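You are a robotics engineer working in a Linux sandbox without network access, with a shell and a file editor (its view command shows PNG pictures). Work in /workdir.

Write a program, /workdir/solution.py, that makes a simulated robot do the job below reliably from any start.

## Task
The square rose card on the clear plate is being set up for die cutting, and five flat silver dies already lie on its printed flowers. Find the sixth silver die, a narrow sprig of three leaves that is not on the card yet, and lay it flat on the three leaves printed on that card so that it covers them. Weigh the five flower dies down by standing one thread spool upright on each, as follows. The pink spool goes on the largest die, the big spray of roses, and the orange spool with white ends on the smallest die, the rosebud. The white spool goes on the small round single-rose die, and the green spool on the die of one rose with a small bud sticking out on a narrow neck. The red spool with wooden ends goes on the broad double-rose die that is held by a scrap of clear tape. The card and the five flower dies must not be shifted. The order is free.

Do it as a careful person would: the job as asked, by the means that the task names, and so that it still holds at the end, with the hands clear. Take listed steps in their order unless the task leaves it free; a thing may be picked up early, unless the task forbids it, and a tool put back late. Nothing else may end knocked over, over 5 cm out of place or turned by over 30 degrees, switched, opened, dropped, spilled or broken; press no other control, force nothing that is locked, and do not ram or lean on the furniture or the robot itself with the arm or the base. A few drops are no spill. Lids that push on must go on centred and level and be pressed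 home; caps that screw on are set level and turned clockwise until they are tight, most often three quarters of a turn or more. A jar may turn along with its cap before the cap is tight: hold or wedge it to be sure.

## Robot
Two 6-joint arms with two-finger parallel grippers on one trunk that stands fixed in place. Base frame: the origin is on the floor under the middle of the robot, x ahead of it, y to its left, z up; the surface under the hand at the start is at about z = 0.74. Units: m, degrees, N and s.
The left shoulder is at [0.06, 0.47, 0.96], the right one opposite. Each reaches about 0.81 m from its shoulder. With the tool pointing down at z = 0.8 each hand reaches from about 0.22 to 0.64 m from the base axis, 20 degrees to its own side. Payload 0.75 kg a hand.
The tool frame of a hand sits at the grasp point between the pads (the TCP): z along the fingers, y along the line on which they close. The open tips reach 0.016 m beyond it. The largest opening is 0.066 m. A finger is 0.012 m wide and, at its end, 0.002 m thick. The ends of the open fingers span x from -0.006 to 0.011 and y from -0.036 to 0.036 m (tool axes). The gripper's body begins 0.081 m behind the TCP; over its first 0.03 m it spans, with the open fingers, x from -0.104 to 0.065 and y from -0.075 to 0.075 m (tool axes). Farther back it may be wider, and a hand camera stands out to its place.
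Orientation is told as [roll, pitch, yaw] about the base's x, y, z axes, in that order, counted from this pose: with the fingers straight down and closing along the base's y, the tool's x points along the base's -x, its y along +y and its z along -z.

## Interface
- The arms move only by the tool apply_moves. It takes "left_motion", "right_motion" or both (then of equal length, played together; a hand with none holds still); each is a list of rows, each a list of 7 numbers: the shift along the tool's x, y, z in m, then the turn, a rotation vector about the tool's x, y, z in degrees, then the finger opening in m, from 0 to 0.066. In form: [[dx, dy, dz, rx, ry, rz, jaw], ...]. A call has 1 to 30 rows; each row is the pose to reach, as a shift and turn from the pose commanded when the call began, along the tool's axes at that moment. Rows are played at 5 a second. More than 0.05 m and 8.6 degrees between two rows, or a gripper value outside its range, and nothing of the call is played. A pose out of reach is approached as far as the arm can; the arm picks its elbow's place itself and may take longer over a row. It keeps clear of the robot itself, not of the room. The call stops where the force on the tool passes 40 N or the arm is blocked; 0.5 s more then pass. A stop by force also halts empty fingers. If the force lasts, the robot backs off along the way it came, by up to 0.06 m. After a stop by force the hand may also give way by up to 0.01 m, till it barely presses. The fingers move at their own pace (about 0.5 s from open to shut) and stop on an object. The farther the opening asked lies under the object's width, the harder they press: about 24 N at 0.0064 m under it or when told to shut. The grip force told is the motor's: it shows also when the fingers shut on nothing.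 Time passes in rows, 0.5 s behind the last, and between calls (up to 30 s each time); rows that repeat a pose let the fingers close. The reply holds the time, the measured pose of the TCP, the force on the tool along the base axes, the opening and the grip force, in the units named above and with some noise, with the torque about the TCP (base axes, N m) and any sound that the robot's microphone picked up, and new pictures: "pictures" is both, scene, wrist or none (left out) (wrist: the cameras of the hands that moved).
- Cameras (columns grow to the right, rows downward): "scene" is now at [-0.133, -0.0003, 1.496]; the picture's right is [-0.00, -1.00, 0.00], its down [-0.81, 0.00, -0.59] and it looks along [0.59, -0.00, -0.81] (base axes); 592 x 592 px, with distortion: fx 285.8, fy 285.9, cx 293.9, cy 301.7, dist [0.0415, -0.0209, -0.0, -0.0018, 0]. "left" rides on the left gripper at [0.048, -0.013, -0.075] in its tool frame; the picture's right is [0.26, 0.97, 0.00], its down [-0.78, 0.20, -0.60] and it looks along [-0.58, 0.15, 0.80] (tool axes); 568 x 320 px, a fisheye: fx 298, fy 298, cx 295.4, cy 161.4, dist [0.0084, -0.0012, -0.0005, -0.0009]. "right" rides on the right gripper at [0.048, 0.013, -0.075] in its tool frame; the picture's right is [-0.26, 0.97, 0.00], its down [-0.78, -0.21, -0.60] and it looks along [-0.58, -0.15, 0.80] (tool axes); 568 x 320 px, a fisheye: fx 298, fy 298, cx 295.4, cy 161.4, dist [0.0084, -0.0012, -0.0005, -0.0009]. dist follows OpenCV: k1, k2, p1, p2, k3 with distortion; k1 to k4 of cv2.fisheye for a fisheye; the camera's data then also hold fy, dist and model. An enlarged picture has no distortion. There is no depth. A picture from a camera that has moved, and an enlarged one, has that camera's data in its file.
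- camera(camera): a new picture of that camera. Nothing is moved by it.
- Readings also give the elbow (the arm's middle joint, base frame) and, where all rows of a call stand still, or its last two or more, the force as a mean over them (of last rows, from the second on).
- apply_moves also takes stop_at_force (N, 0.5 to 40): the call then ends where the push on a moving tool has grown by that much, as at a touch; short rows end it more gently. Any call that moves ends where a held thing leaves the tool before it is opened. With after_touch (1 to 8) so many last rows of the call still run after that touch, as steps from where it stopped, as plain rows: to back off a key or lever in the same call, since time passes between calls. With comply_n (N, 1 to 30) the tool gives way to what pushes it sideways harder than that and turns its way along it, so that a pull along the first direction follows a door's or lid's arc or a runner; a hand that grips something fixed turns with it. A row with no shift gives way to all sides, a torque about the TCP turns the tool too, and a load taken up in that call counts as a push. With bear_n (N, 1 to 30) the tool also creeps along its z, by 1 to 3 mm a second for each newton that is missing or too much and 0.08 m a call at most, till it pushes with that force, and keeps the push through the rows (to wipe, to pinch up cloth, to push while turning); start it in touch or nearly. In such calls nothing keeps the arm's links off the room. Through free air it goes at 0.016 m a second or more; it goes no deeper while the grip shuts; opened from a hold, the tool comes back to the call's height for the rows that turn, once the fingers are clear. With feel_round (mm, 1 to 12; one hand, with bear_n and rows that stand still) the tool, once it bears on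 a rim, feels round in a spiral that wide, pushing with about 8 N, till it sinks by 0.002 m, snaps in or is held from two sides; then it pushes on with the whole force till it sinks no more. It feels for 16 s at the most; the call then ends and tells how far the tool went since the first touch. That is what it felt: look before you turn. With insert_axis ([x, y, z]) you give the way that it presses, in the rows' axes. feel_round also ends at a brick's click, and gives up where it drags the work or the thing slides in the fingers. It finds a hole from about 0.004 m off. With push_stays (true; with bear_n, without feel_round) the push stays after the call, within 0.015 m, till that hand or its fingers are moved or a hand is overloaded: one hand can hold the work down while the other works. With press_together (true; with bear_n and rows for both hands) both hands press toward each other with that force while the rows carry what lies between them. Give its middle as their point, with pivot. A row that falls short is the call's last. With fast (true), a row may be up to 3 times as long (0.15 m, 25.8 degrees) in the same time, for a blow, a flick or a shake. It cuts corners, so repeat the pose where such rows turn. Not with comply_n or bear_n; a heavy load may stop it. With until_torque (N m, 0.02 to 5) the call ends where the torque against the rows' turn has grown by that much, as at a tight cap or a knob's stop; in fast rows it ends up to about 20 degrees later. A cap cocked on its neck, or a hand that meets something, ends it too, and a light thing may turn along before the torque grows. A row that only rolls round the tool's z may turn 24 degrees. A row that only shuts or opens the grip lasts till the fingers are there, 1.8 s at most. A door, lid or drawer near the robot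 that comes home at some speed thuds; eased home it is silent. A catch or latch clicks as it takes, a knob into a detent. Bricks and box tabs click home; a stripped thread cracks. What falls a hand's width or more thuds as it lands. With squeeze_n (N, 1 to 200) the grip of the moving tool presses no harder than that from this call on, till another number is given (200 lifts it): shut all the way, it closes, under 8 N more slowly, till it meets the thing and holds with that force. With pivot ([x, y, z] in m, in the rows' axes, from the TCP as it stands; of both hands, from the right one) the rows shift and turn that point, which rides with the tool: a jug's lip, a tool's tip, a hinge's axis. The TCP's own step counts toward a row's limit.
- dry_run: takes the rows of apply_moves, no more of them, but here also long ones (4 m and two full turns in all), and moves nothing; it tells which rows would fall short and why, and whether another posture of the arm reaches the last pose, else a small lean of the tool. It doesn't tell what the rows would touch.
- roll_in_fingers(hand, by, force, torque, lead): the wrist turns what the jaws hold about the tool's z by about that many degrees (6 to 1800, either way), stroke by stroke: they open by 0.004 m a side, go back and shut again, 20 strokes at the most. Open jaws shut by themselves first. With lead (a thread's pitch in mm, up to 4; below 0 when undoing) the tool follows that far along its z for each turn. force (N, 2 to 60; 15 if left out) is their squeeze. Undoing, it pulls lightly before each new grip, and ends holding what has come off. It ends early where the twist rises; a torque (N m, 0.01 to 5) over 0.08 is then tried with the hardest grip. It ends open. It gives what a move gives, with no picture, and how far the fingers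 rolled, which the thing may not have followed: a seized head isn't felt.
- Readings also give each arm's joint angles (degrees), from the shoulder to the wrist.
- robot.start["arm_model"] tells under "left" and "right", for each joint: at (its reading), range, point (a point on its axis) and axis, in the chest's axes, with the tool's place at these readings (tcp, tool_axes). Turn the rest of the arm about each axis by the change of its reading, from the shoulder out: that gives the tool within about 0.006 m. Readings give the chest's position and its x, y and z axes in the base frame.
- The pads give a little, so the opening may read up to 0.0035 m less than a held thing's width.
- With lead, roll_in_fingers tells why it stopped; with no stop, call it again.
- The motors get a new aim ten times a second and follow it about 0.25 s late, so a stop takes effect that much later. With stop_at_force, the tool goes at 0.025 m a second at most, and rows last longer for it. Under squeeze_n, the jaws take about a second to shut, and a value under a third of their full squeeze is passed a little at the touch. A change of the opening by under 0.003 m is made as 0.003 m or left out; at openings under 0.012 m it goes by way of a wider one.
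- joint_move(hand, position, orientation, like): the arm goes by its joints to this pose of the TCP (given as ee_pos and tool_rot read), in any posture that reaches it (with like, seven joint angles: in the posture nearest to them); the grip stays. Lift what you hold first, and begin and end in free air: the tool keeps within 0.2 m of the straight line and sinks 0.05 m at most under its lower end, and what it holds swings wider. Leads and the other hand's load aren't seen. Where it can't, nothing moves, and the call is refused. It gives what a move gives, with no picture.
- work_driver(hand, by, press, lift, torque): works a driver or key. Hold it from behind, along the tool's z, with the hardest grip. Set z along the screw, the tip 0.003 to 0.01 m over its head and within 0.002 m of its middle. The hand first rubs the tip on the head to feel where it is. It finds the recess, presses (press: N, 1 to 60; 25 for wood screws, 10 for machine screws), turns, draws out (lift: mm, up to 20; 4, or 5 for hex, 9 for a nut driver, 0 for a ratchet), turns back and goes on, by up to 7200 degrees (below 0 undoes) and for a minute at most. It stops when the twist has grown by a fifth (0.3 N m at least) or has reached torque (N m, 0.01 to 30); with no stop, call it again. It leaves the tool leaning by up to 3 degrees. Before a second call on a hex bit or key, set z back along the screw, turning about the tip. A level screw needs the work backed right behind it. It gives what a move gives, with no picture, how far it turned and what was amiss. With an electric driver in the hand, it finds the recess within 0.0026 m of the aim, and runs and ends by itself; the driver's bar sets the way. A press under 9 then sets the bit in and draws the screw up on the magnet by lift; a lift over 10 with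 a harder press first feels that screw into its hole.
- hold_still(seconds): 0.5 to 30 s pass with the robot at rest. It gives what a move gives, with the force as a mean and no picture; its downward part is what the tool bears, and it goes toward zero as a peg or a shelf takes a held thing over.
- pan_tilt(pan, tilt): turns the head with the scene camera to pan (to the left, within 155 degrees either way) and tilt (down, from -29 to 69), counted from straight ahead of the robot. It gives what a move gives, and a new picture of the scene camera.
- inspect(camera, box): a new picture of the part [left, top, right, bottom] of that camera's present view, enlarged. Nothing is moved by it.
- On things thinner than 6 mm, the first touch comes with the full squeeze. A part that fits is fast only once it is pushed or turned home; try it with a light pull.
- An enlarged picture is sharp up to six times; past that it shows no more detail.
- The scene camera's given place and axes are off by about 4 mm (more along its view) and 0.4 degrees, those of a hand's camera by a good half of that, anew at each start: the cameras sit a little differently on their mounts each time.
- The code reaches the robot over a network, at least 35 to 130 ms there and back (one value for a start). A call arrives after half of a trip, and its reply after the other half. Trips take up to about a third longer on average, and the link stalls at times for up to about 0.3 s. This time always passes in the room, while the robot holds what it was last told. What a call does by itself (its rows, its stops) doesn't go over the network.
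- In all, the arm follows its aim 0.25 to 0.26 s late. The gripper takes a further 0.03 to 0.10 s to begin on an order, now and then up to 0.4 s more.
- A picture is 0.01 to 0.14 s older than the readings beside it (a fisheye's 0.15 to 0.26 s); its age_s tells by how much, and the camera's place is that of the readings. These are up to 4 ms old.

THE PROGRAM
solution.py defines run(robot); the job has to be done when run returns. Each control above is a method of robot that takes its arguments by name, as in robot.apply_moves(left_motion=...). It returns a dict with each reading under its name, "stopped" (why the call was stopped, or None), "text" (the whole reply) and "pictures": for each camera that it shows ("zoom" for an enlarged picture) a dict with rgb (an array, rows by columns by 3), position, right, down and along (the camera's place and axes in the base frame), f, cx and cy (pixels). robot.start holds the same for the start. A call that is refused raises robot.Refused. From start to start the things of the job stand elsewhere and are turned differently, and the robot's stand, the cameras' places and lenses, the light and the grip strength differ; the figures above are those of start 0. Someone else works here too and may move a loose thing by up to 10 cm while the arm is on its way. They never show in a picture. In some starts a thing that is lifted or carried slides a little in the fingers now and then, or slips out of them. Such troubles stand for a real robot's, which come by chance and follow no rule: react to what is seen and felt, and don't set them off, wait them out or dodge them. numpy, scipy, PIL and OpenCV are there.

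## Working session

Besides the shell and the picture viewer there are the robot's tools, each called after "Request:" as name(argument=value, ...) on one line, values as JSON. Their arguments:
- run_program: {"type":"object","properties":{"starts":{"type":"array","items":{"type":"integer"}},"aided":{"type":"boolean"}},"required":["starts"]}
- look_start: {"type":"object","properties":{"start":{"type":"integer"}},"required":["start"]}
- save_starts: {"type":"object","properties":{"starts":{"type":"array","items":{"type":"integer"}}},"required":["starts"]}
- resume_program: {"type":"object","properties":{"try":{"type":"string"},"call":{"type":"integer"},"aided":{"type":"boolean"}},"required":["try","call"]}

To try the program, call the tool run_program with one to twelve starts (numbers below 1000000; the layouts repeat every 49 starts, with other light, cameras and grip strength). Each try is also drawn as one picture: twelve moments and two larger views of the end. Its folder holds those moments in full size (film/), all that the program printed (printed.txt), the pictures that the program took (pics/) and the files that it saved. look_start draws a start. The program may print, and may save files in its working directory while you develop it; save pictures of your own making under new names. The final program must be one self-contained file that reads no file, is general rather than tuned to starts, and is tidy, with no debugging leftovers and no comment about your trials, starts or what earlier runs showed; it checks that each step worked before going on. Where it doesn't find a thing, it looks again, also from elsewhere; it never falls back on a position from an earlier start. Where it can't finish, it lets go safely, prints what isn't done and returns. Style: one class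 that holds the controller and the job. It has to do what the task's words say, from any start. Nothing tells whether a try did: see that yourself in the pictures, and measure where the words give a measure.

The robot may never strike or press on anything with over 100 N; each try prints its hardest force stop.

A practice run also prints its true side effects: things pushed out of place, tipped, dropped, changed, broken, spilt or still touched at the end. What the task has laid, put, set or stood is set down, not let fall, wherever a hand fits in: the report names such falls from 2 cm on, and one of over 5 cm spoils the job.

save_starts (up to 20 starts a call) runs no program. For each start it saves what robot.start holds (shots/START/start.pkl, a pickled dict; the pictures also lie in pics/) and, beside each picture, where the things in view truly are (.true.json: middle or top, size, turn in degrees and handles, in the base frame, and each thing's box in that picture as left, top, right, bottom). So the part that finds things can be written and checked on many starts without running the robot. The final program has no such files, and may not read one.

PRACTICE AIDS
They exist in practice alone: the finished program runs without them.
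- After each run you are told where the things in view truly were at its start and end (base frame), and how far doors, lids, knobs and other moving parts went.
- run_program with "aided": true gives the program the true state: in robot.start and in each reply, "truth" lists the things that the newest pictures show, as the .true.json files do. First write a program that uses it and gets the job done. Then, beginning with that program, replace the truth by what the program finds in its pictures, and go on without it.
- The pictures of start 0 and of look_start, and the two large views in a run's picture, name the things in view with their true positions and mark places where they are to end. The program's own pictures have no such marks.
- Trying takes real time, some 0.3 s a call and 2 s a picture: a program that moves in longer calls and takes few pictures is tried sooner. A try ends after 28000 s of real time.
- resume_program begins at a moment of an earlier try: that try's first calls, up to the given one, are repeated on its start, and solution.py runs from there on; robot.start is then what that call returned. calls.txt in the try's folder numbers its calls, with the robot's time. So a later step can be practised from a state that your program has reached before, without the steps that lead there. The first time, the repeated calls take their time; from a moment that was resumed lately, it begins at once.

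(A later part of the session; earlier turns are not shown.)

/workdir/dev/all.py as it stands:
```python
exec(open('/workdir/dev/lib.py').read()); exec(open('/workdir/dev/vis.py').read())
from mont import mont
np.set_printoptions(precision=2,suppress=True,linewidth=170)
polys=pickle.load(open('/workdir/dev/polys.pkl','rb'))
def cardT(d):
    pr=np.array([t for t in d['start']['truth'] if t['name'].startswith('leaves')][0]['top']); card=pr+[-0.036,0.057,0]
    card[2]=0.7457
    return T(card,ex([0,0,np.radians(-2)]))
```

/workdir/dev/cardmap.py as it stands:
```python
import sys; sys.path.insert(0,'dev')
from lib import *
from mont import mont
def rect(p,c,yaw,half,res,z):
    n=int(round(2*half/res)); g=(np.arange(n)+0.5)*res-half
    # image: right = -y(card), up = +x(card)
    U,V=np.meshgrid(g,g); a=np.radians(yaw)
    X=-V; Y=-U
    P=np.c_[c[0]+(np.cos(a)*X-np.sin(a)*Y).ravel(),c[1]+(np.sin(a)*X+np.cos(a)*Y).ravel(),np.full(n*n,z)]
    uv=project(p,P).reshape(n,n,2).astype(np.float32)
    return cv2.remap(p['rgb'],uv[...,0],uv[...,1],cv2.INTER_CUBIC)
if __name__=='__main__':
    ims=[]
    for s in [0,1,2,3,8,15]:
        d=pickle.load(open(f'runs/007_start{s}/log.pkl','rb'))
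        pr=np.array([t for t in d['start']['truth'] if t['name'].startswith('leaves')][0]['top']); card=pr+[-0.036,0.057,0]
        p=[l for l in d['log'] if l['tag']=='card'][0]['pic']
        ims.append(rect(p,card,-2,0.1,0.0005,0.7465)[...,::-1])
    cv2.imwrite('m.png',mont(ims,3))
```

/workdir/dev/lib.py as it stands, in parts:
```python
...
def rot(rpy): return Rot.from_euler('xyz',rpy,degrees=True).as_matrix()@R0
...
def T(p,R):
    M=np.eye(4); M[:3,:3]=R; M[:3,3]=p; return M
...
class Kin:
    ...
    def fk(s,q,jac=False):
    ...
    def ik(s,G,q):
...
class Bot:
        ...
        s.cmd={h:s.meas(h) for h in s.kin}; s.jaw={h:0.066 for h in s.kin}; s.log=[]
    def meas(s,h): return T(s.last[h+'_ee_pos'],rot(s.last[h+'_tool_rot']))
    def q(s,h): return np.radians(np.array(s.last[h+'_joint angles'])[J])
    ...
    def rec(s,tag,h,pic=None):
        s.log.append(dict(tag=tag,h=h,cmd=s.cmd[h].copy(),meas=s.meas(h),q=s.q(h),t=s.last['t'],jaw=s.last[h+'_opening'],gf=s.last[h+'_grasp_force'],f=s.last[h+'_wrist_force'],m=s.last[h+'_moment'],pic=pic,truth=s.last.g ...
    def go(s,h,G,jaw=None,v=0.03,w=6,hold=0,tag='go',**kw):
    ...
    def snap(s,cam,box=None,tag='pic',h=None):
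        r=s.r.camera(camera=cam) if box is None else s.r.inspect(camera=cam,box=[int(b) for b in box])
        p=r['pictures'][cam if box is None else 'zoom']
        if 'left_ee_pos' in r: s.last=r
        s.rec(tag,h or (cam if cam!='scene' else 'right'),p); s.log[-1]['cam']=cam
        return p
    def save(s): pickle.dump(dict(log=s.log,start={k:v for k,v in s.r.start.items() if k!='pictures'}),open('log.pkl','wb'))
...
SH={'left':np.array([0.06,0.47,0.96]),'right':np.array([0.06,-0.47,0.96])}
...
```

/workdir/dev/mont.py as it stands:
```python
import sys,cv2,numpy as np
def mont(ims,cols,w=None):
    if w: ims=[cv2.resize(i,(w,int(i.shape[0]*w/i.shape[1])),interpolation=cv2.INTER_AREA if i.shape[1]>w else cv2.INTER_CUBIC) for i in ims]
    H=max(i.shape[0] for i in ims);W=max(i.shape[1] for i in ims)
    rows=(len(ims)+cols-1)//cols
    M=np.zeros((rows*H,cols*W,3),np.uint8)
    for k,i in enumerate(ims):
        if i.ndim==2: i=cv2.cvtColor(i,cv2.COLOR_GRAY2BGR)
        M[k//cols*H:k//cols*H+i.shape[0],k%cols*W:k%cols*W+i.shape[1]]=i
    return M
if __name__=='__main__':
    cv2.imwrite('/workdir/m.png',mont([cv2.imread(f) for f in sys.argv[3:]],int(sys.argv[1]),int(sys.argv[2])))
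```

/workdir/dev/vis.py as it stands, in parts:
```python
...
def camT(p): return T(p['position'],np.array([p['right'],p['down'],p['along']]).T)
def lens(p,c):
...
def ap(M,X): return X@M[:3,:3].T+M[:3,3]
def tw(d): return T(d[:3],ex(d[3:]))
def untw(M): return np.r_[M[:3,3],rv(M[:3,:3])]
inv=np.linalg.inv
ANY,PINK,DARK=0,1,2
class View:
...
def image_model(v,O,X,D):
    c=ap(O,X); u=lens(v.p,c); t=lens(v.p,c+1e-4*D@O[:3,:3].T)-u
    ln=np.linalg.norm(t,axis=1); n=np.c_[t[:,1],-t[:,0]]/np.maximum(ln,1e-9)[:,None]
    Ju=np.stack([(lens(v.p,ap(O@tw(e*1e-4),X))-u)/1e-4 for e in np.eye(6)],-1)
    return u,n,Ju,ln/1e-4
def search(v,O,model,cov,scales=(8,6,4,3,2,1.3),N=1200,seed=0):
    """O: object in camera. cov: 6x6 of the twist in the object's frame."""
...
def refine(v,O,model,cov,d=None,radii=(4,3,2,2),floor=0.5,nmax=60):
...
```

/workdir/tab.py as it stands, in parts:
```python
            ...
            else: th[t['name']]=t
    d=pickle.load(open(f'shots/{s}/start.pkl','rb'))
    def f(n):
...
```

View /workdir/m.png

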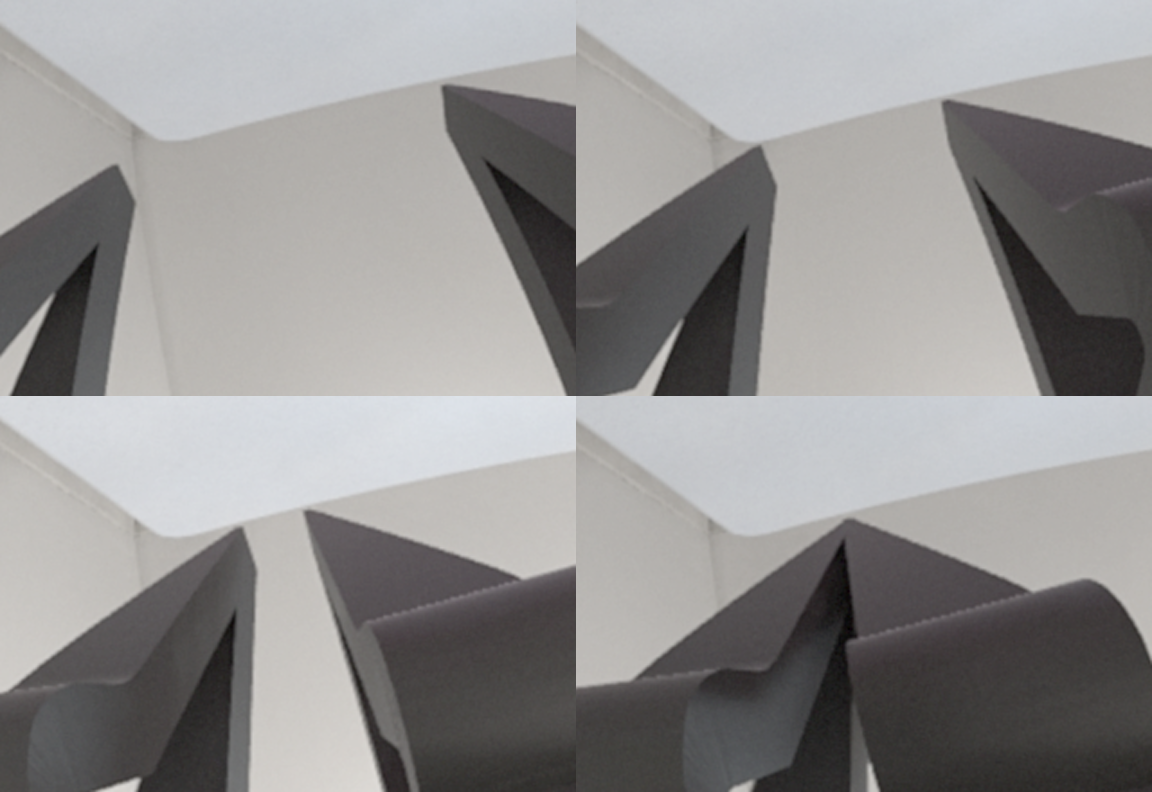

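```bash
cd /workdir; cat > dev/t5.py <<'E'
import sys; sys.path.insert(0,'dev')
from all import *
from cardmap import rect
ims=[]
for s in [0,4,5]:
    d=pickle.load(open(f'runs/008_start{s}/log.pkl','rb')); jar=cardT(d)[:3,3]+[0.031,-0.251,0]
    L=[l for l in d['log'] if l['tag']=='jarzoom']
    ims.append(rect([l for l in d['log'] if l['tag']=='jar'][0]['pic'],jar,0,0.05,0.00025,0.837)[...,::-1])
    for l in L[::2]: ims.append(rect(l['pic'],jar,0,0.05,0.00025,0.837)[...,::-1])
cv2.imwrite('m.png',mont(ims,3))
E
python3 dev/t5.py
```

```text
(no output)
```

View /workdir/m.png

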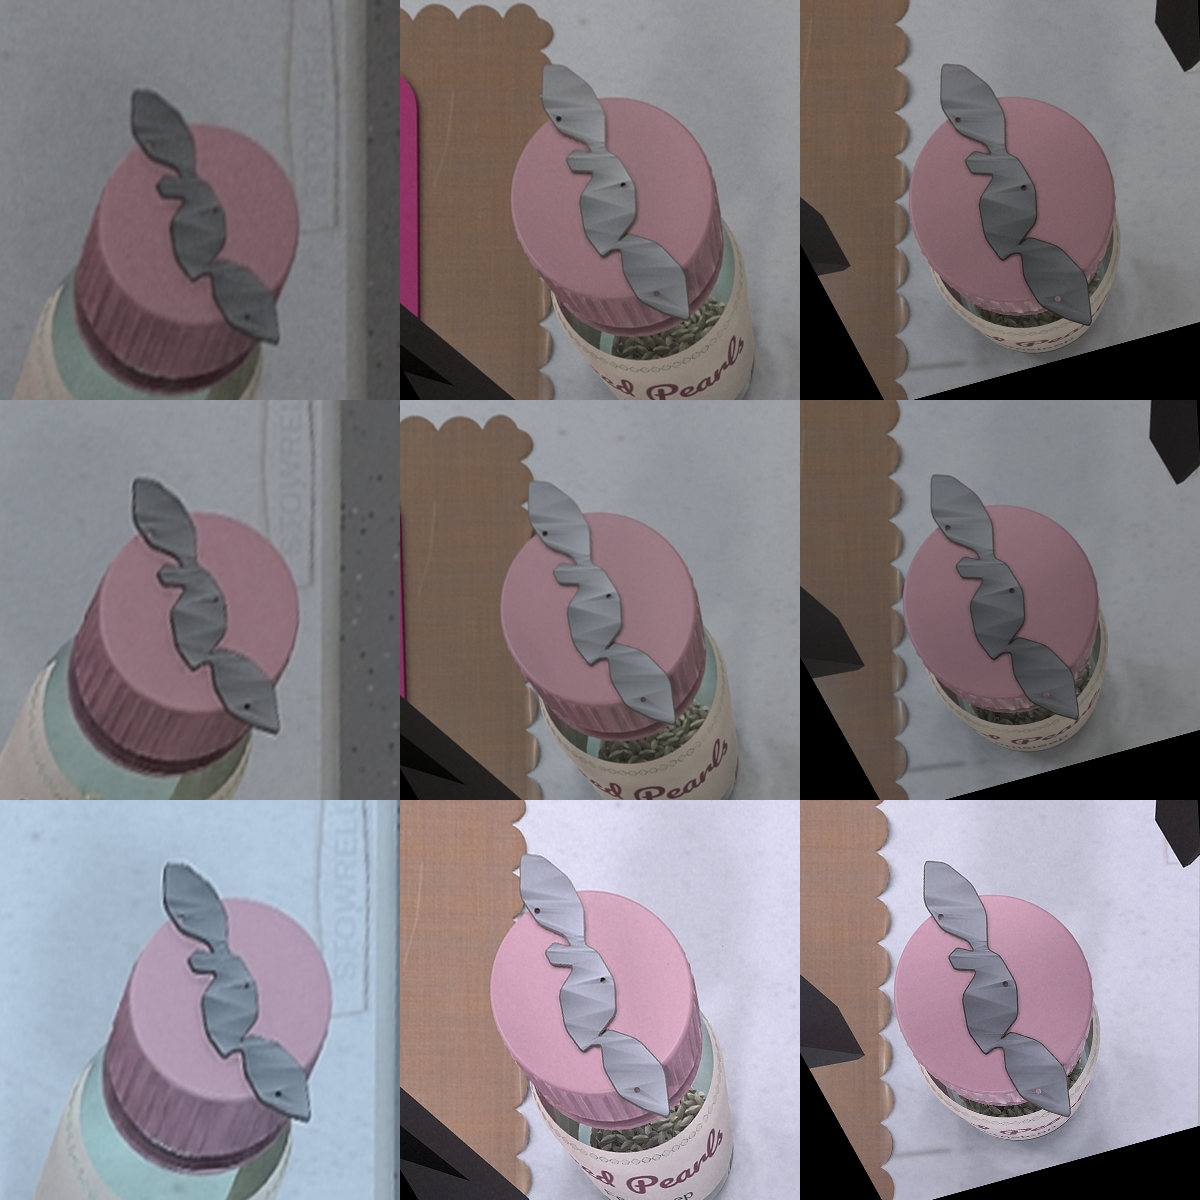

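```bash
cd /workdir; cat > dev/t6.py <<'E'
import sys; sys.path.insert(0,'dev')
from all import *
from scipy.optimize import least_squares
from scipy.sparse import lil_matrix
def toolT(d,h): return T(d[h+'_ee_pos'],rot(d[h+'_tool_rot']))
views=[]
for s in range(49):
    d=pickle.load(open(f'shots/{s}/start.pkl','rb'))
    for h in('right','left'): views.append(dict(key=(s,h),p=d['pictures'][h],O=inv(camT(d['pictures'][h]))@toolT(d,h),jaw=d[h+'_opening']))
Om={h:np.mean([v['O'] for v in views if v['key'][1]==h],0) for h in('right','left')}
for h in Om: print(h,inv(Om[h]).round(4).tolist(),np.std([inv(v['O'])[:3,3] for v in views if v['key'][1]==h],0)*1000,[ (v['p']['f'],v['p']['cx']) for v in views if v['key'][1]==h][:4])
for s in [0,2,4,5]:
    d=pickle.load(open(f'runs/008_start{s}/log.pkl','rb'))
    for l in d['log']:
        if l['tag']=='jaw' and l['jaw']>0.025: views.append(dict(key=(s,l['h']),p=l['pic'],O=inv(camT(l['pic']))@l['meas'],jaw=l['jaw']))
v=[v for v in views if v['key']==(4,'right')][1]
px=np.array([[(205,121),(214.4,142.8),(195.6,249),(140,163)],[(386,77.8),(389,102),(455,249),(460,89.4)]])
def pts(F,jaw,sg): return (F+[0,jaw/2,0])*[1,sg,1]
def r0(x):
    F=x.reshape(4,3); return np.r_[np.ravel([lens(v['p'],ap(v['O'],pts(F,v['jaw'],sg)))-px[i] for i,sg in enumerate((-1,1))]),]
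F=least_squares(r0,np.array([[.006,0,.016],[-.006,0,.016],[-.01,0,-.03],[.01,.015,-.01]]).ravel()).x.reshape(4,3); print(F*1000)
F[2]=F[1]+(F[2]-F[1])*0.8; F[3]=F[0]+(F[3]-F[0])*0.8
def fmodel(F,jaw):
    X=[];D=[];I=[]
    for sg in(-1,1):
        P=pts(F,jaw,sg)
        for k,(a,b,n) in enumerate(((3,0,14),(0,1,8),(1,2,20))):
            t=np.linspace(0.15,0.85,n) if k==1 else np.linspace(0.06,0.94,n)
            X.append(P[a]+t[:,None]*(P[b]-P[a])); D.append(np.tile((P[b]-P[a])/np.linalg.norm(P[b]-P[a])*-sg,(n,1)))
    X=np.vstack(X);D=np.vstack(D)
    return lambda O:(X,D,np.full(len(X),DARK))
cov=np.diag([.004]*3+[.005]*3)**2
keys=sorted({v['key'] for v in views}); off={}
for v in views: v['v']=View(v['p'],False)
for rnd in range(3):
    obs=[]
    for v in views:
        m=fmodel(F,v['jaw'])
        x,sc=search(v['v'],v['O'],m,cov,N=400) if rnd==0 else (off[v['key']],0)
        x,H,fr,n=refine(v['v'],v['O'],m,cov,x); v['fr']=fr; v['x']=x
        X,D,K=m(0); u,nn,_,_=image_model(v['v'],v['O']@tw(x),X,D); s=np.arange(-2.5,2.51,.1)
        I=v['v'].sm.mean(2)
        pr=map_coordinates(I,(u[:,None]+s[None,:,None]*nn[:,None]).transpose(2,0,1)[::-1],order=3); g=np.gradient(pr,axis=1); k=g.argmax(1)
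        ok=(k>0)&(k<len(s)-1)&(g.max(1)>0.6)
        obs.append((u+s[k][:,None]*nn,nn,ok)); 
        if rnd==0: off[v['key']]=x
    for it in range(3):
        A=[];b=[]; NK=len(keys)
        for v,(u,nn,ok) in zip(views,obs):
            if v['fr']<0.5: continue
            f=lambda F,x:(nn*(lens(v['p'],ap(v['O']@tw(x),fmodel(F,v['jaw'])(0)[0]))-u)).sum(1)
            x=off[v['key']]; r=f(F,x); Jm=np.zeros((len(r),12+6*NK)); i=keys.index(v['key'])
            for j in range(12): Jm[:,j]=(f(F+np.eye(12)[j].reshape(4,3)*1e-5,x)-r)/1e-5
            for j in range(6): Jm[:,12+6*i+j]=(f(F,x+np.eye(6)[j]*1e-5)-r)/1e-5
            w=ok/np.sqrt(1+(r/.5)**2)/1.0; A.append(Jm*w[:,None]); b.append(-r*w)
        A=np.vstack(A);b=np.concatenate(b); pw=np.r_[np.full(12,1/.003),np.tile([1/.002]*3+[1/.003]*3,NK)]
        x0=np.r_[np.zeros(12),np.ravel([off[k] for k in keys])]
        dx=np.linalg.solve(A.T@A+np.diag(pw**2),A.T@b-pw**2*x0); F=F+dx[:12].reshape(4,3)
        for i,k in enumerate(keys): off[k]=off[k]+dx[12+6*i:18+6*i]
    print(rnd,(F*1000).tolist(),'rms',b.std(),'fr',np.sort([v['fr'] for v in views])[:8])
for h in Om:
    X=np.array([off[k] for k in keys if k[1]==h]); print(h,X.mean(0)*1000,X.std(0)*1000)
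print([(k,(off[k]*1000).round(1)) for k in keys if k[0] in(0,2,4,5)])
pickle.dump((F,off),open('dev/finger.pkl','wb'))
E
python3 dev/t6.py
```

```text
right [[-0.2562, -0.7754, -0.5771, 0.0476], [0.9666, -0.2056, -0.1529, 0.0125], [-0.0, -0.597, 0.8022, -0.0748], [0.0, 0.0, 0.0, 1.0]] [0.96 0.82 0.18] [(298.0, 295.4), (298.0, 295.4), (298.0, 295.4), (298.0, 295.4)]
left [[0.2559, -0.7755, -0.5771, 0.0477], [0.9667, 0.2054, 0.1526, -0.0127], [0.0002, -0.597, 0.8023, -0.0738], [0.0, 0.0, 0.0, 1.0]] [0.43 0.47 0.26] [(298.0, 295.4), (298.0, 295.4), (298.0, 295.4), (298.0, 295.4)]
[[  8.03  -1.32  15.7 ]
 [ -0.68  -1.49  14.73]
 [-19.81   4.3  -26.81]
 [ 11.93  12.94  -9.02]]
0 [[9.057015143791515, 0.04201361101872018, 17.09626911483264], [-0.9686283125643183, -0.2212441769505749, 16.37146762636414], [-10.538039983173254, 2.39626181777964, -12.416227041684802], [11.007294315073818, 4.792933277836753, 7.512930980726414]] rms 0.20490606439779765 fr [0.83 0.85 0.85 0.86 0.86 0.86 0.87 0.87]
1 [[8.973130731150812, 0.07962716689153136, 17.211523261117403], [-1.0288498643783908, -0.18139818344707667, 16.54492872638907], [-7.538058587575684, 1.6896313092731583, -1.3128346195345184], [7.7720596334834084, 0.021113754348549025, 20.868638373859273]] rms 0.1993104590651317 fr [0.9  0.9  0.93 0.94 0.95 0.96 0.99 1.  ]
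2 [[9.375022395130149, -0.09942354393331751, 16.709804794118146], [-1.0462951446349331, -0.17081699609498427, 16.596706440858235], [-3.384141798572111, 0.5253719879625144, 9.86634582806963], [9.20612966754816, -4.148347622555686, 21.131707022748355]] rms 0.15133670161053722 fr [0.67 0.67 0.67 0.67 0.67 0.67 0.67 0.67]
right [-0.14 -0.3  -0.25 -0.04 -0.01 -0.09] [1.86 1.83 2.04 0.5  0.07 0.78]
left [ 0.15 -0.68  0.27  0.07  0.01  0.24] [2.13 1.55 2.56 0.65 0.11 0.92]
[((0, 'left'), array([ 1.7, -3. , -2.3,  2. ,  0.2, -2.8])), ((0, 'right'), array([ 0.5, -0.6, -4.2,  0.1,  0.1,  0.3])), ((2, 'left'), array([0.7, 0.1, 2. , 1.2, 0. , 1.4])), ((2, 'right'), array([-1.9,  0.1,  1.6, -0.5,  0.1, -1.5])), ((4, 'left'), array([ 0.2,  1.2,  2.9,  2.7, -0.1,  3.1])), ((4, 'right'), array([-2.5, -0.9,  3.1, -1.7, -0. , -1.2])), ((5, 'left'), array([-1.4, -3.1,  2.4,  0.8, -0.3, -0. ])), ((5, 'right'), array([-1.4, -2.3, -0.4, -1.3, -0.2, -2.3]))]
```

```bash
cd /workdir; sed -i 's/pw=np.r_\[np.full(12,1\/.003),/pw=np.r_[np.where(np.isin(np.arange(12),[8,11]),1e7,1\/.003),/' dev/t6.py; python3 dev/t6.py | tail -6; cat > dev/t7.py <<'E'
import sys; sys.path.insert(0,'dev')
from all import *
F,off=pickle.load(open('dev/finger.pkl','rb'))
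d=pickle.load(open('runs/008_start4/log.pkl','rb'))
L=[l for l in d['log'] if l['tag']=='jaw' and l['h']=='right']; ims=[]
for l in (L[0],L[3]):
    p=dict(l['pic']); O=inv(camT(p))@l['meas']@tw(off[4,'right']); im=cv2.resize((255*(p['rgb'][...,::-1]/255.)**0.6).astype(np.uint8),None,fx=2,fy=2,interpolation=cv2.INTER_CUBIC)
    for sg in(-1,1):
        P=(F+[0,l['jaw']/2,0])*[1,sg,1]; u=lens(p,ap(O,P[[3,0,1,2]]))*2+.5
        cv2.polylines(im,[np.int32(u*16)],False,(0,0,255),1,cv2.LINE_AA,4)
    ims.append(im[:,:])
cv2.imwrite('m.png',mont(ims,1,900))
E
python3 dev/t7.py
```

```text
0 [[9.069151432865908, 0.05784933749863312, 17.119021330526824], [-0.9749324819115024, -0.19257085827362436, 16.42962966546215], [-13.26388945361948, 3.1598351404726692, -18.505252830307832], [12.777593169049574, 11.290503797448652, -4.079172808078381]] rms 0.20562419275556054 fr [0.83 0.85 0.85 0.86 0.86 0.86 0.87 0.87]
1 [[8.987571745612858, 0.1400836943717355, 17.364959327202246], [-1.0577680556641182, -0.13335467942834395, 16.65656321850701], [-13.589653722399428, 3.2995149508313726, -18.505252810906576], [12.719227020087011, 11.465278936507522, -4.079172788978226]] rms 0.2002384982279245 fr [0.9  0.93 0.98 0.99 0.99 0.99 1.   1.  ]
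2 [[8.962634103186486, 0.16028438643468165, 17.423608928245926], [-1.084477107357754, -0.11697473943453143, 16.698254683273973], [-13.623703624989906, 3.316737782796671, -18.50525279067928], [12.71714292308499, 11.469352264282128, -4.079172769549125]] rms 0.19926666141494787 fr [0.9  0.96 0.96 0.99 0.99 1.   1.   1.  ]
right [-0.14 -0.33 -0.21  0.39 -0.04 -1.03] [1.85 1.82 2.08 1.17 0.32 1.79]
left [ 0.14 -0.63  0.32 -0.1   0.04  1.47] [2.14 1.54 2.56 1.28 0.33 1.82]
[((0, 'left'), array([ 1.7, -2.9, -2.2,  4.1,  0.4, -3.4])), ((0, 'right'), array([ 0.5, -0.6, -4.1,  0.9, -0.3, -1.6])), ((2, 'left'), array([ 0.7,  0.1,  2.1, -0.6,  0.2,  2.2])), ((2, 'right'), array([-1.8,  0.1,  1.9, -0.4,  0.8, -3.5])), ((4, 'left'), array([0.3, 1.2, 3.1, 1.7, 0.2, 4.3])), ((4, 'right'), array([-2.5, -0.9,  3.3, -1.8,  0.9, -1.3])), ((5, 'left'), array([-1.3, -3. ,  2.6,  0.8, -0.9,  2.4])), ((5, 'right'), array([-1.3, -2.3, -0.4,  0.4, -0.6, -4.2]))]
```

View /workdir/m.png

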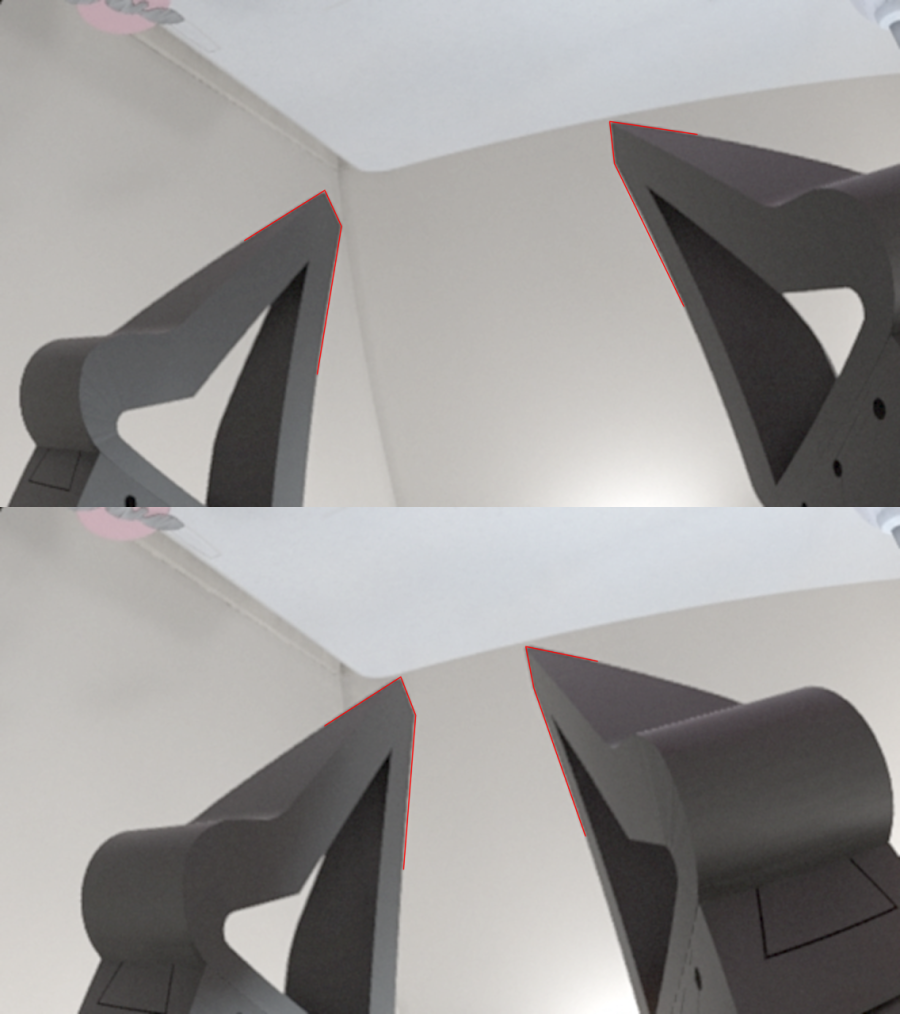

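```bash
cd /workdir; cat > dev/t8.py <<'E'
import sys; sys.path.insert(0,'dev')
from all import *
from cardmap import rect
d=pickle.load(open(f'runs/008_start0/log.pkl','rb')); jar=cardT(d)[:3,3]+[0.031,-0.251,0]
L=[l for l in d['log'] if l['tag']=='jarzoom']
im=rect(L[2]['pic'],jar+[0.001,-0.003,0],0,0.04,0.00008,0.837)[...,::-1]
im=np.clip((im-60.)*2,0,255).astype(np.uint8)
P=np.array([(278,57),(338,57),(420,105),(465,190),(468,305),(478,338),(533,365),(578,440),(578,540),(524,625),(545,606),(625,610),(705,660),(748,745),(748,850),(735,872),(650,850),(565,790),(533,715),(535,660),(518,650),(470,664),(420,600),(395,515),(400,450),(425,408),(378,398),(352,360),(370,335),(425,327),(420,305),(345,270),(290,205),(272,140)])
cv2.polylines(im,[np.int32(P)],True,(0,0,255),1,cv2.LINE_AA)
cv2.imwrite('m.png',im[:,130:870])
np.save('dev/leaf0.npy',np.c_[499.5-P[:,1],499.5-P[:,0]]*0.00008)
E
python3 dev/t8.py
```

```text
(no output)
```

View /workdir/m.png

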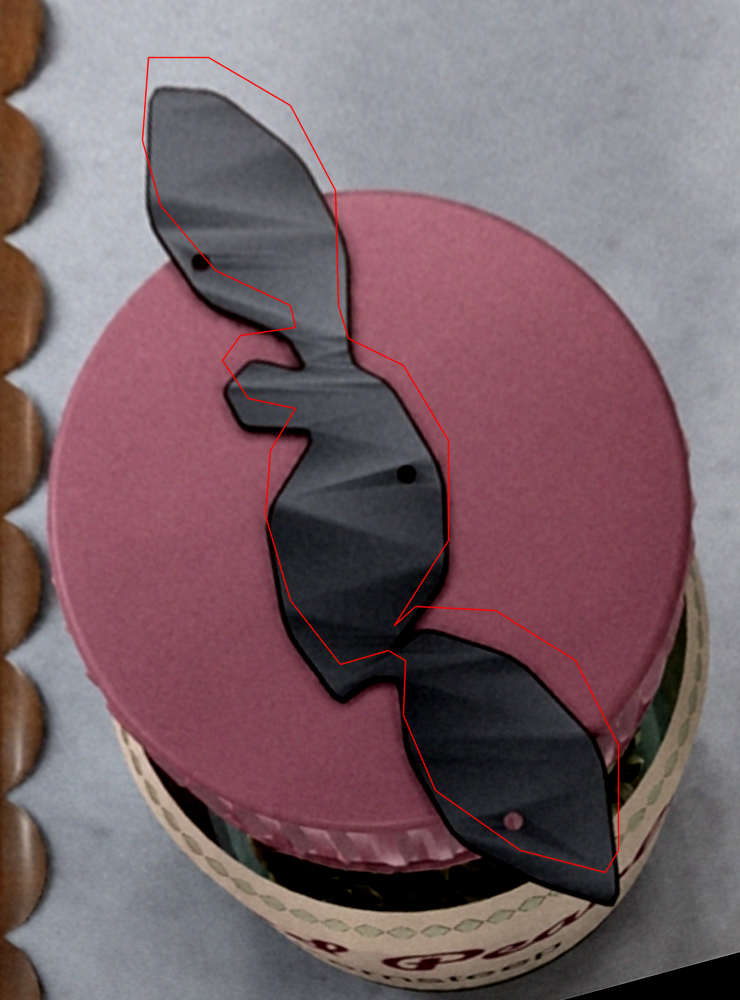

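```bash
cd /workdir; cat > dev/t9.py <<'E'
import sys; sys.path.insert(0,'dev')
from all import *
from scipy.optimize import minimize
P=np.array([(151,91),(160,86),(208,89),(240,106),(300,152),(333,205),(350,262),(350,340),(356,365),(386,377),(410,410),(444,478),(448,565),(440,592),(415,629),(437,629),(512,655),(598,740),(610,790),(619,897),(613,906),(565,896),(497,864),(455,838),(420,785),(402,738),(397,684),(370,685),(343,703),(334,698),(287,633),(267,525),(275,500),(306,436),(243,432),(224,396),(228,380),(256,360),(298,365),(290,345),(272,332),(205,303),(172,262),(147,205)],float)
P=np.c_[-P[:,1],-P[:,0]]*0.00008*0.979; a=np.radians(0.45); P=P@np.array([[np.cos(a),np.sin(a)],[-np.sin(a),np.cos(a)]]); 
print((P.max(0)-P.min(0))*1000)
P=np.c_[-np.array(P)[:,0]*-1,P[:,1]]; P-=(P.max(0)+P.min(0))/2
M=cv2.moments(np.float32(P*1000)); print('centroid',M['m10']/M['m00'],M['m01']/M['m00'],M['m00'])
np.save('dev/leaf.npy',P)
A=np.load('dev/cards.npy').mean(0)
def px(Q): return np.c_[449.5-Q[:,1]/0.0002,449.5-Q[:,0]/0.0002]
pm=np.zeros((900,900),np.uint8)
for n in('leaf1','leaf2','leaf3'): cv2.fillPoly(pm,[np.int32(px(polys[n])*16)],255,cv2.LINE_AA,4)
def place(x): c,s=np.cos(x[2]*.01),np.sin(x[2]*.01); return P@np.array([[c,s],[-s,c]])+x[:2]/1000
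def cov(x):
    m=np.zeros((900,900),np.uint8); cv2.fillPoly(m,[np.int32(px(place(x))*16)],255,cv2.LINE_AA,4); return -(cv2.GaussianBlur(m,(0,0),3)/255.*pm).sum()/pm.sum()
r=minimize(cov,[38.5,-55.3,0],method='Nelder-Mead',options=dict(initial_simplex=np.array([38.5,-55.3,0])+np.vstack([np.zeros(3),np.eye(3)]))); print(r.x,r.fun,cov(np.array([38.3,-55.4,0])))
im=A[...,::-1].astype(np.uint8).copy(); im=cv2.resize(im,None,fx=2,fy=2)
cv2.polylines(im,[np.int32((px(place(r.x))*2+.5)*16)],True,(0,0,255),1,cv2.LINE_AA,4)
cv2.imwrite('m.png',im[150:1020,1180:1720])
print((P*1000).round(1).tolist())
E
python3 dev/t9.py
```

```text
[63.94 37.39]
centroid -0.7658845771110612 1.1746241721626933 773.3836741978071
[ 38.5  -55.57  -0.59] -0.9582739881126104 -0.9557536856280547
[[31.6, 18.5], [32.0, 17.8], [31.8, 14.0], [30.5, 11.5], [26.9, 6.7], [22.8, 4.1], [18.3, 2.8], [12.2, 2.7], [10.2, 2.2], [9.3, -0.1], [6.7, -2.0], [1.4, -4.7], [-5.4, -5.1], [-7.5, -4.5], [-10.4, -2.6], [-10.4, -4.3], [-12.4, -10.2], [-19.0, -17.0], [-22.9, -17.9], [-31.3, -18.7], [-32.0, -18.2], [-31.2, -14.5], [-28.8, -9.1], [-26.7, -5.8], [-22.6, -3.0], [-18.9, -1.6], [-14.7, -1.2], [-14.8, 0.9], [-16.2, 3.0], [-15.9, 3.7], [-10.8, 7.5], [-2.3, 9.1], [-0.4, 8.5], [4.6, 6.1], [4.9, 11.0], [7.7, 12.5], [9.0, 12.2], [10.6, 10.1], [10.2, 6.8], [11.8, 7.4], [12.8, 8.8], [15.0, 14.1], [18.2, 16.7], [22.6, 18.7]]
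```

View /workdir/m.png

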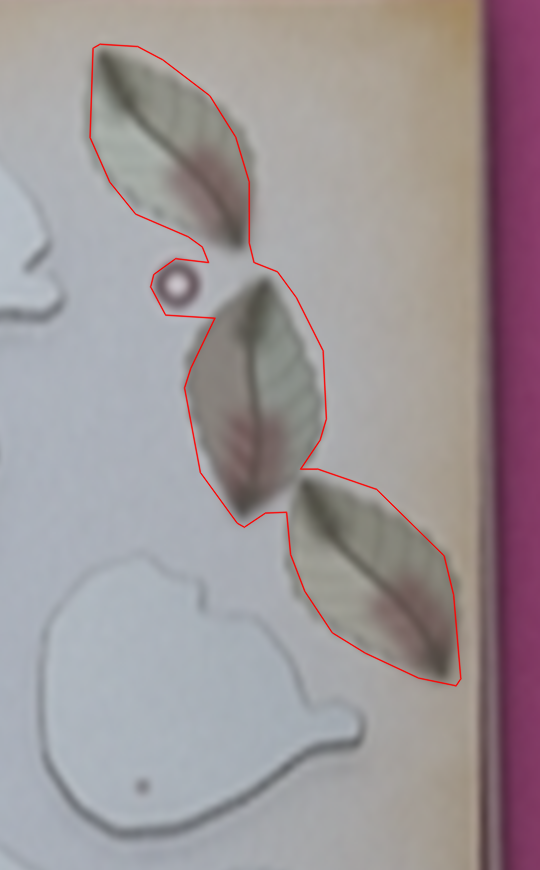

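```bash
cd /workdir; cat > dev/t10.py <<'E'
import sys,glob; sys.path.insert(0,'dev')
from all import *
rows=[]
for f in sorted(glob.glob('runs/00[78]_*/log.pkl')):
    d=pickle.load(open(f,'rb'))
    for h in('right','left'):
        k=Kin(d['start'],h); prev=None; R=[]
        for l in d['log']:
            if l['h']!=h or l['tag'] not in('go','jm'): continue
            qc,e=k.ik(l['cmd'],l['q'])
            if prev is not None and l['tag']=='go' and e<1e-4:
                M,Jm=k.fk(l['q'],True); qm=l['q']
                qc2,_=k.ik(l['cmd']@inv(l['meas'])@M,qm)
                qb=k.ik(l['cmd']@tw(untw(inv(l['cmd'])@prevc)*0.25),qc)[0]
                wr=M[:3,3]-0.2*M[:3,2]
                R.append((np.degrees(qc2-qm),np.degrees(qc-qb),np.hypot(*(wr[:2]-SH[h][:2])),np.hypot(*(M[:2,3]-SH[h][:2])),np.degrees(qm)))
            prev=l['q']; prevc=l['cmd']
        if len(R)<3: continue
        rows+=R
        E=np.array([r[0] for r in R]); D=np.array([r[1] for r in R])
        print(f[5:17],h,' | '.join('%5.2f %5.2f'%(np.median(E[D[:,j]<-.5,j]) if (D[:,j]<-.5).any() else np.nan,np.median(E[D[:,j]>.5,j]) if (D[:,j]>.5).any() else np.nan) for j in range(6)))
E=np.array([r[0] for r in rows]); D=np.array([r[1] for r in rows]); W=np.array([r[2] for r in rows]); Q=np.array([r[4] for r in rows])
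import matplotlib; matplotlib.use('Agg'); import matplotlib.pyplot as plt
fig,ax=plt.subplots(1,3,figsize=(12,4))
for a,j in zip(ax,(1,2,4)):
    m=np.abs(D[:,j])>.3; a.scatter(W[m] if j<4 else Q[m,4],E[m,j],c=np.clip(D[m,j],-3,3),cmap='coolwarm',s=14); a.grid()
plt.tight_layout(); plt.savefig('m.png',dpi=80)
E
python3 dev/t10.py 2>&1 | tail -30
```

```text
007_start0/l right -0.12  0.23 | -2.32 -0.51 | -0.88  0.22 | -0.29  0.20 | -0.32  0.21 | -0.12  0.28
007_start1/l right -0.30  0.19 | -2.55 -0.11 | -1.09  0.15 |  0.00  0.34 | -0.44  0.42 | -0.18  0.21
007_start15/ right -0.22  0.04 | -2.50 -0.25 | -0.99  0.17 |  0.03 -0.05 | -0.61  0.25 | -0.24  0.35
007_start2/l right -0.22  0.21 | -2.55 -0.21 | -0.71 -0.01 | -0.14  0.11 | -0.00  0.08 | -0.19  0.42
007_start3/l right -0.25  0.15 | -2.38 -0.41 | -0.83 -0.07 | -0.23  0.21 | -0.33  0.26 | -0.22  0.26
007_start8/l right -0.08  0.27 | -2.20 -0.59 | -0.48 -0.24 | -0.15  0.09 | -0.91 -0.01 | -0.08  0.43
008_start0/l right -0.09  0.05 | -2.62 -0.24 | -0.79  0.32 |  0.03  0.16 | -0.32  0.08 | -0.11  0.23
008_start0/l left -0.16  0.21 | -2.63 -0.18 | -1.15  0.06 | -0.14  0.10 | -0.10  0.49 | -0.21  0.29
008_start2/l right -0.07  0.15 | -2.42 -0.05 | -1.15  0.19 | -0.24  0.24 | -0.30  0.43 | -0.26  0.09
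008_start2/l left -0.14  0.27 | -2.20 -0.19 | -1.09 -0.04 | -0.05 -0.04 | -0.10  0.28 | -0.18  0.28
008_start4/l right -0.20  0.15 | -2.09 -0.16 | -1.09  0.26 | -0.19  0.12 | -0.40  0.44 | -0.29  0.24
008_start4/l left -0.25  0.12 | -2.44 -0.30 | -0.84  0.01 | -0.23  0.19 | -0.07  0.35 | -0.23  0.13
008_start5/l right -0.18  0.12 | -2.52 -0.40 | -0.67  0.18 |  0.01 -0.03 | -0.24  0.06 | -0.07  0.27
008_start5/l left -0.20  0.20 | -2.43 -0.45 | -0.86  0.20 | -0.15  0.17 | -0.53  0.29 | -0.17  0.24
Traceback (most recent call last):
  File "/workdir/dev/t10.py", line 23, in <module>
    import matplotlib; matplotlib.use('Agg'); import matplotlib.pyplot as plt
    ^^^^^^^^^^^^^^^^^
ModuleNotFoundError: No module named 'matplotlib'
```

```bash
cd /workdir; head -n -5 dev/t10.py | sed '/print(f\[5/d' > dev/t11.py; cat >> dev/t11.py <<'E'
for j in(1,2):
  for lo,hi in((.3,.42),(.42,.48),(.48,.53),(.53,.57),(.57,.61)):
    s=''
    for sg in(-1,1):
        m=(D[:,j]*sg>.5)&(W>lo)&(W<=hi); s+='  n%3d %5.2f +- %.2f'%(m.sum(),np.median(E[m,j]),E[m,j].std()) if m.any() else ' '*22
    print(j,lo,hi,s)
d=pickle.load(open('runs/008_start0/log.pkl','rb')); k=Kin(d['start'],'right')
for e in (60,40,30,20,10,2):
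    M=k.fk(np.radians([0,40,e,0,40,0])); print(e,np.linalg.norm(M[:3,3]-.1997*M[:3,2]-SH['right']))
print(np.degrees(Q[0]*0+k.at),Q.min(0),Q.max(0))
for e in (90,120,150,160,165,170,178):
    M=k.fk(np.radians([0,40,e,0,40,0])); print(e,np.linalg.norm(M[:3,3]-.1997*M[:3,2]-SH['right']))
E
python3 dev/t11.py
```

```text
1 0.3 0.42   n 24 -2.21 +- 0.17  n  7  0.07 +- 0.13
1 0.42 0.48   n 21 -2.46 +- 0.15  n 12 -0.12 +- 0.21
1 0.48 0.53   n  6 -2.58 +- 0.25  n 19 -0.23 +- 0.30
1 0.53 0.57   n 11 -2.86 +- 0.28  n 28 -0.33 +- 0.42
1 0.57 0.61                         n 24 -0.48 +- 0.37
2 0.3 0.42   n  7 -0.97 +- 0.20  n 26  0.14 +- 0.16
2 0.42 0.48   n 11 -0.95 +- 0.30  n 24  0.15 +- 0.23
2 0.48 0.53   n 15 -0.91 +- 0.33  n 10 -0.04 +- 0.37
2 0.53 0.57   n 23 -1.00 +- 0.36  n 17  0.17 +- 0.45
2 0.57 0.61   n 23 -0.73 +- 0.79                      
60 0.551760621465986
40 0.5868279975635011
30 0.5977216839779168
20 0.6040667920951673
10 0.605815017875847
2 0.603893719931545
[50.41  8.44 77.04 -0.03 95.23 50.29] [ 15.1   4.2  33.4 -47.   19.5 -78.8] [ 72.6  62.8 131.9  21.7  97.4  77.4]
90 0.46820320135318655
120 0.3527473468326969
150 0.21327521447974787
160 0.1630651929056262
165 0.13747792425985092
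170 0.11163841485192173
178 0.06991961754682278
```

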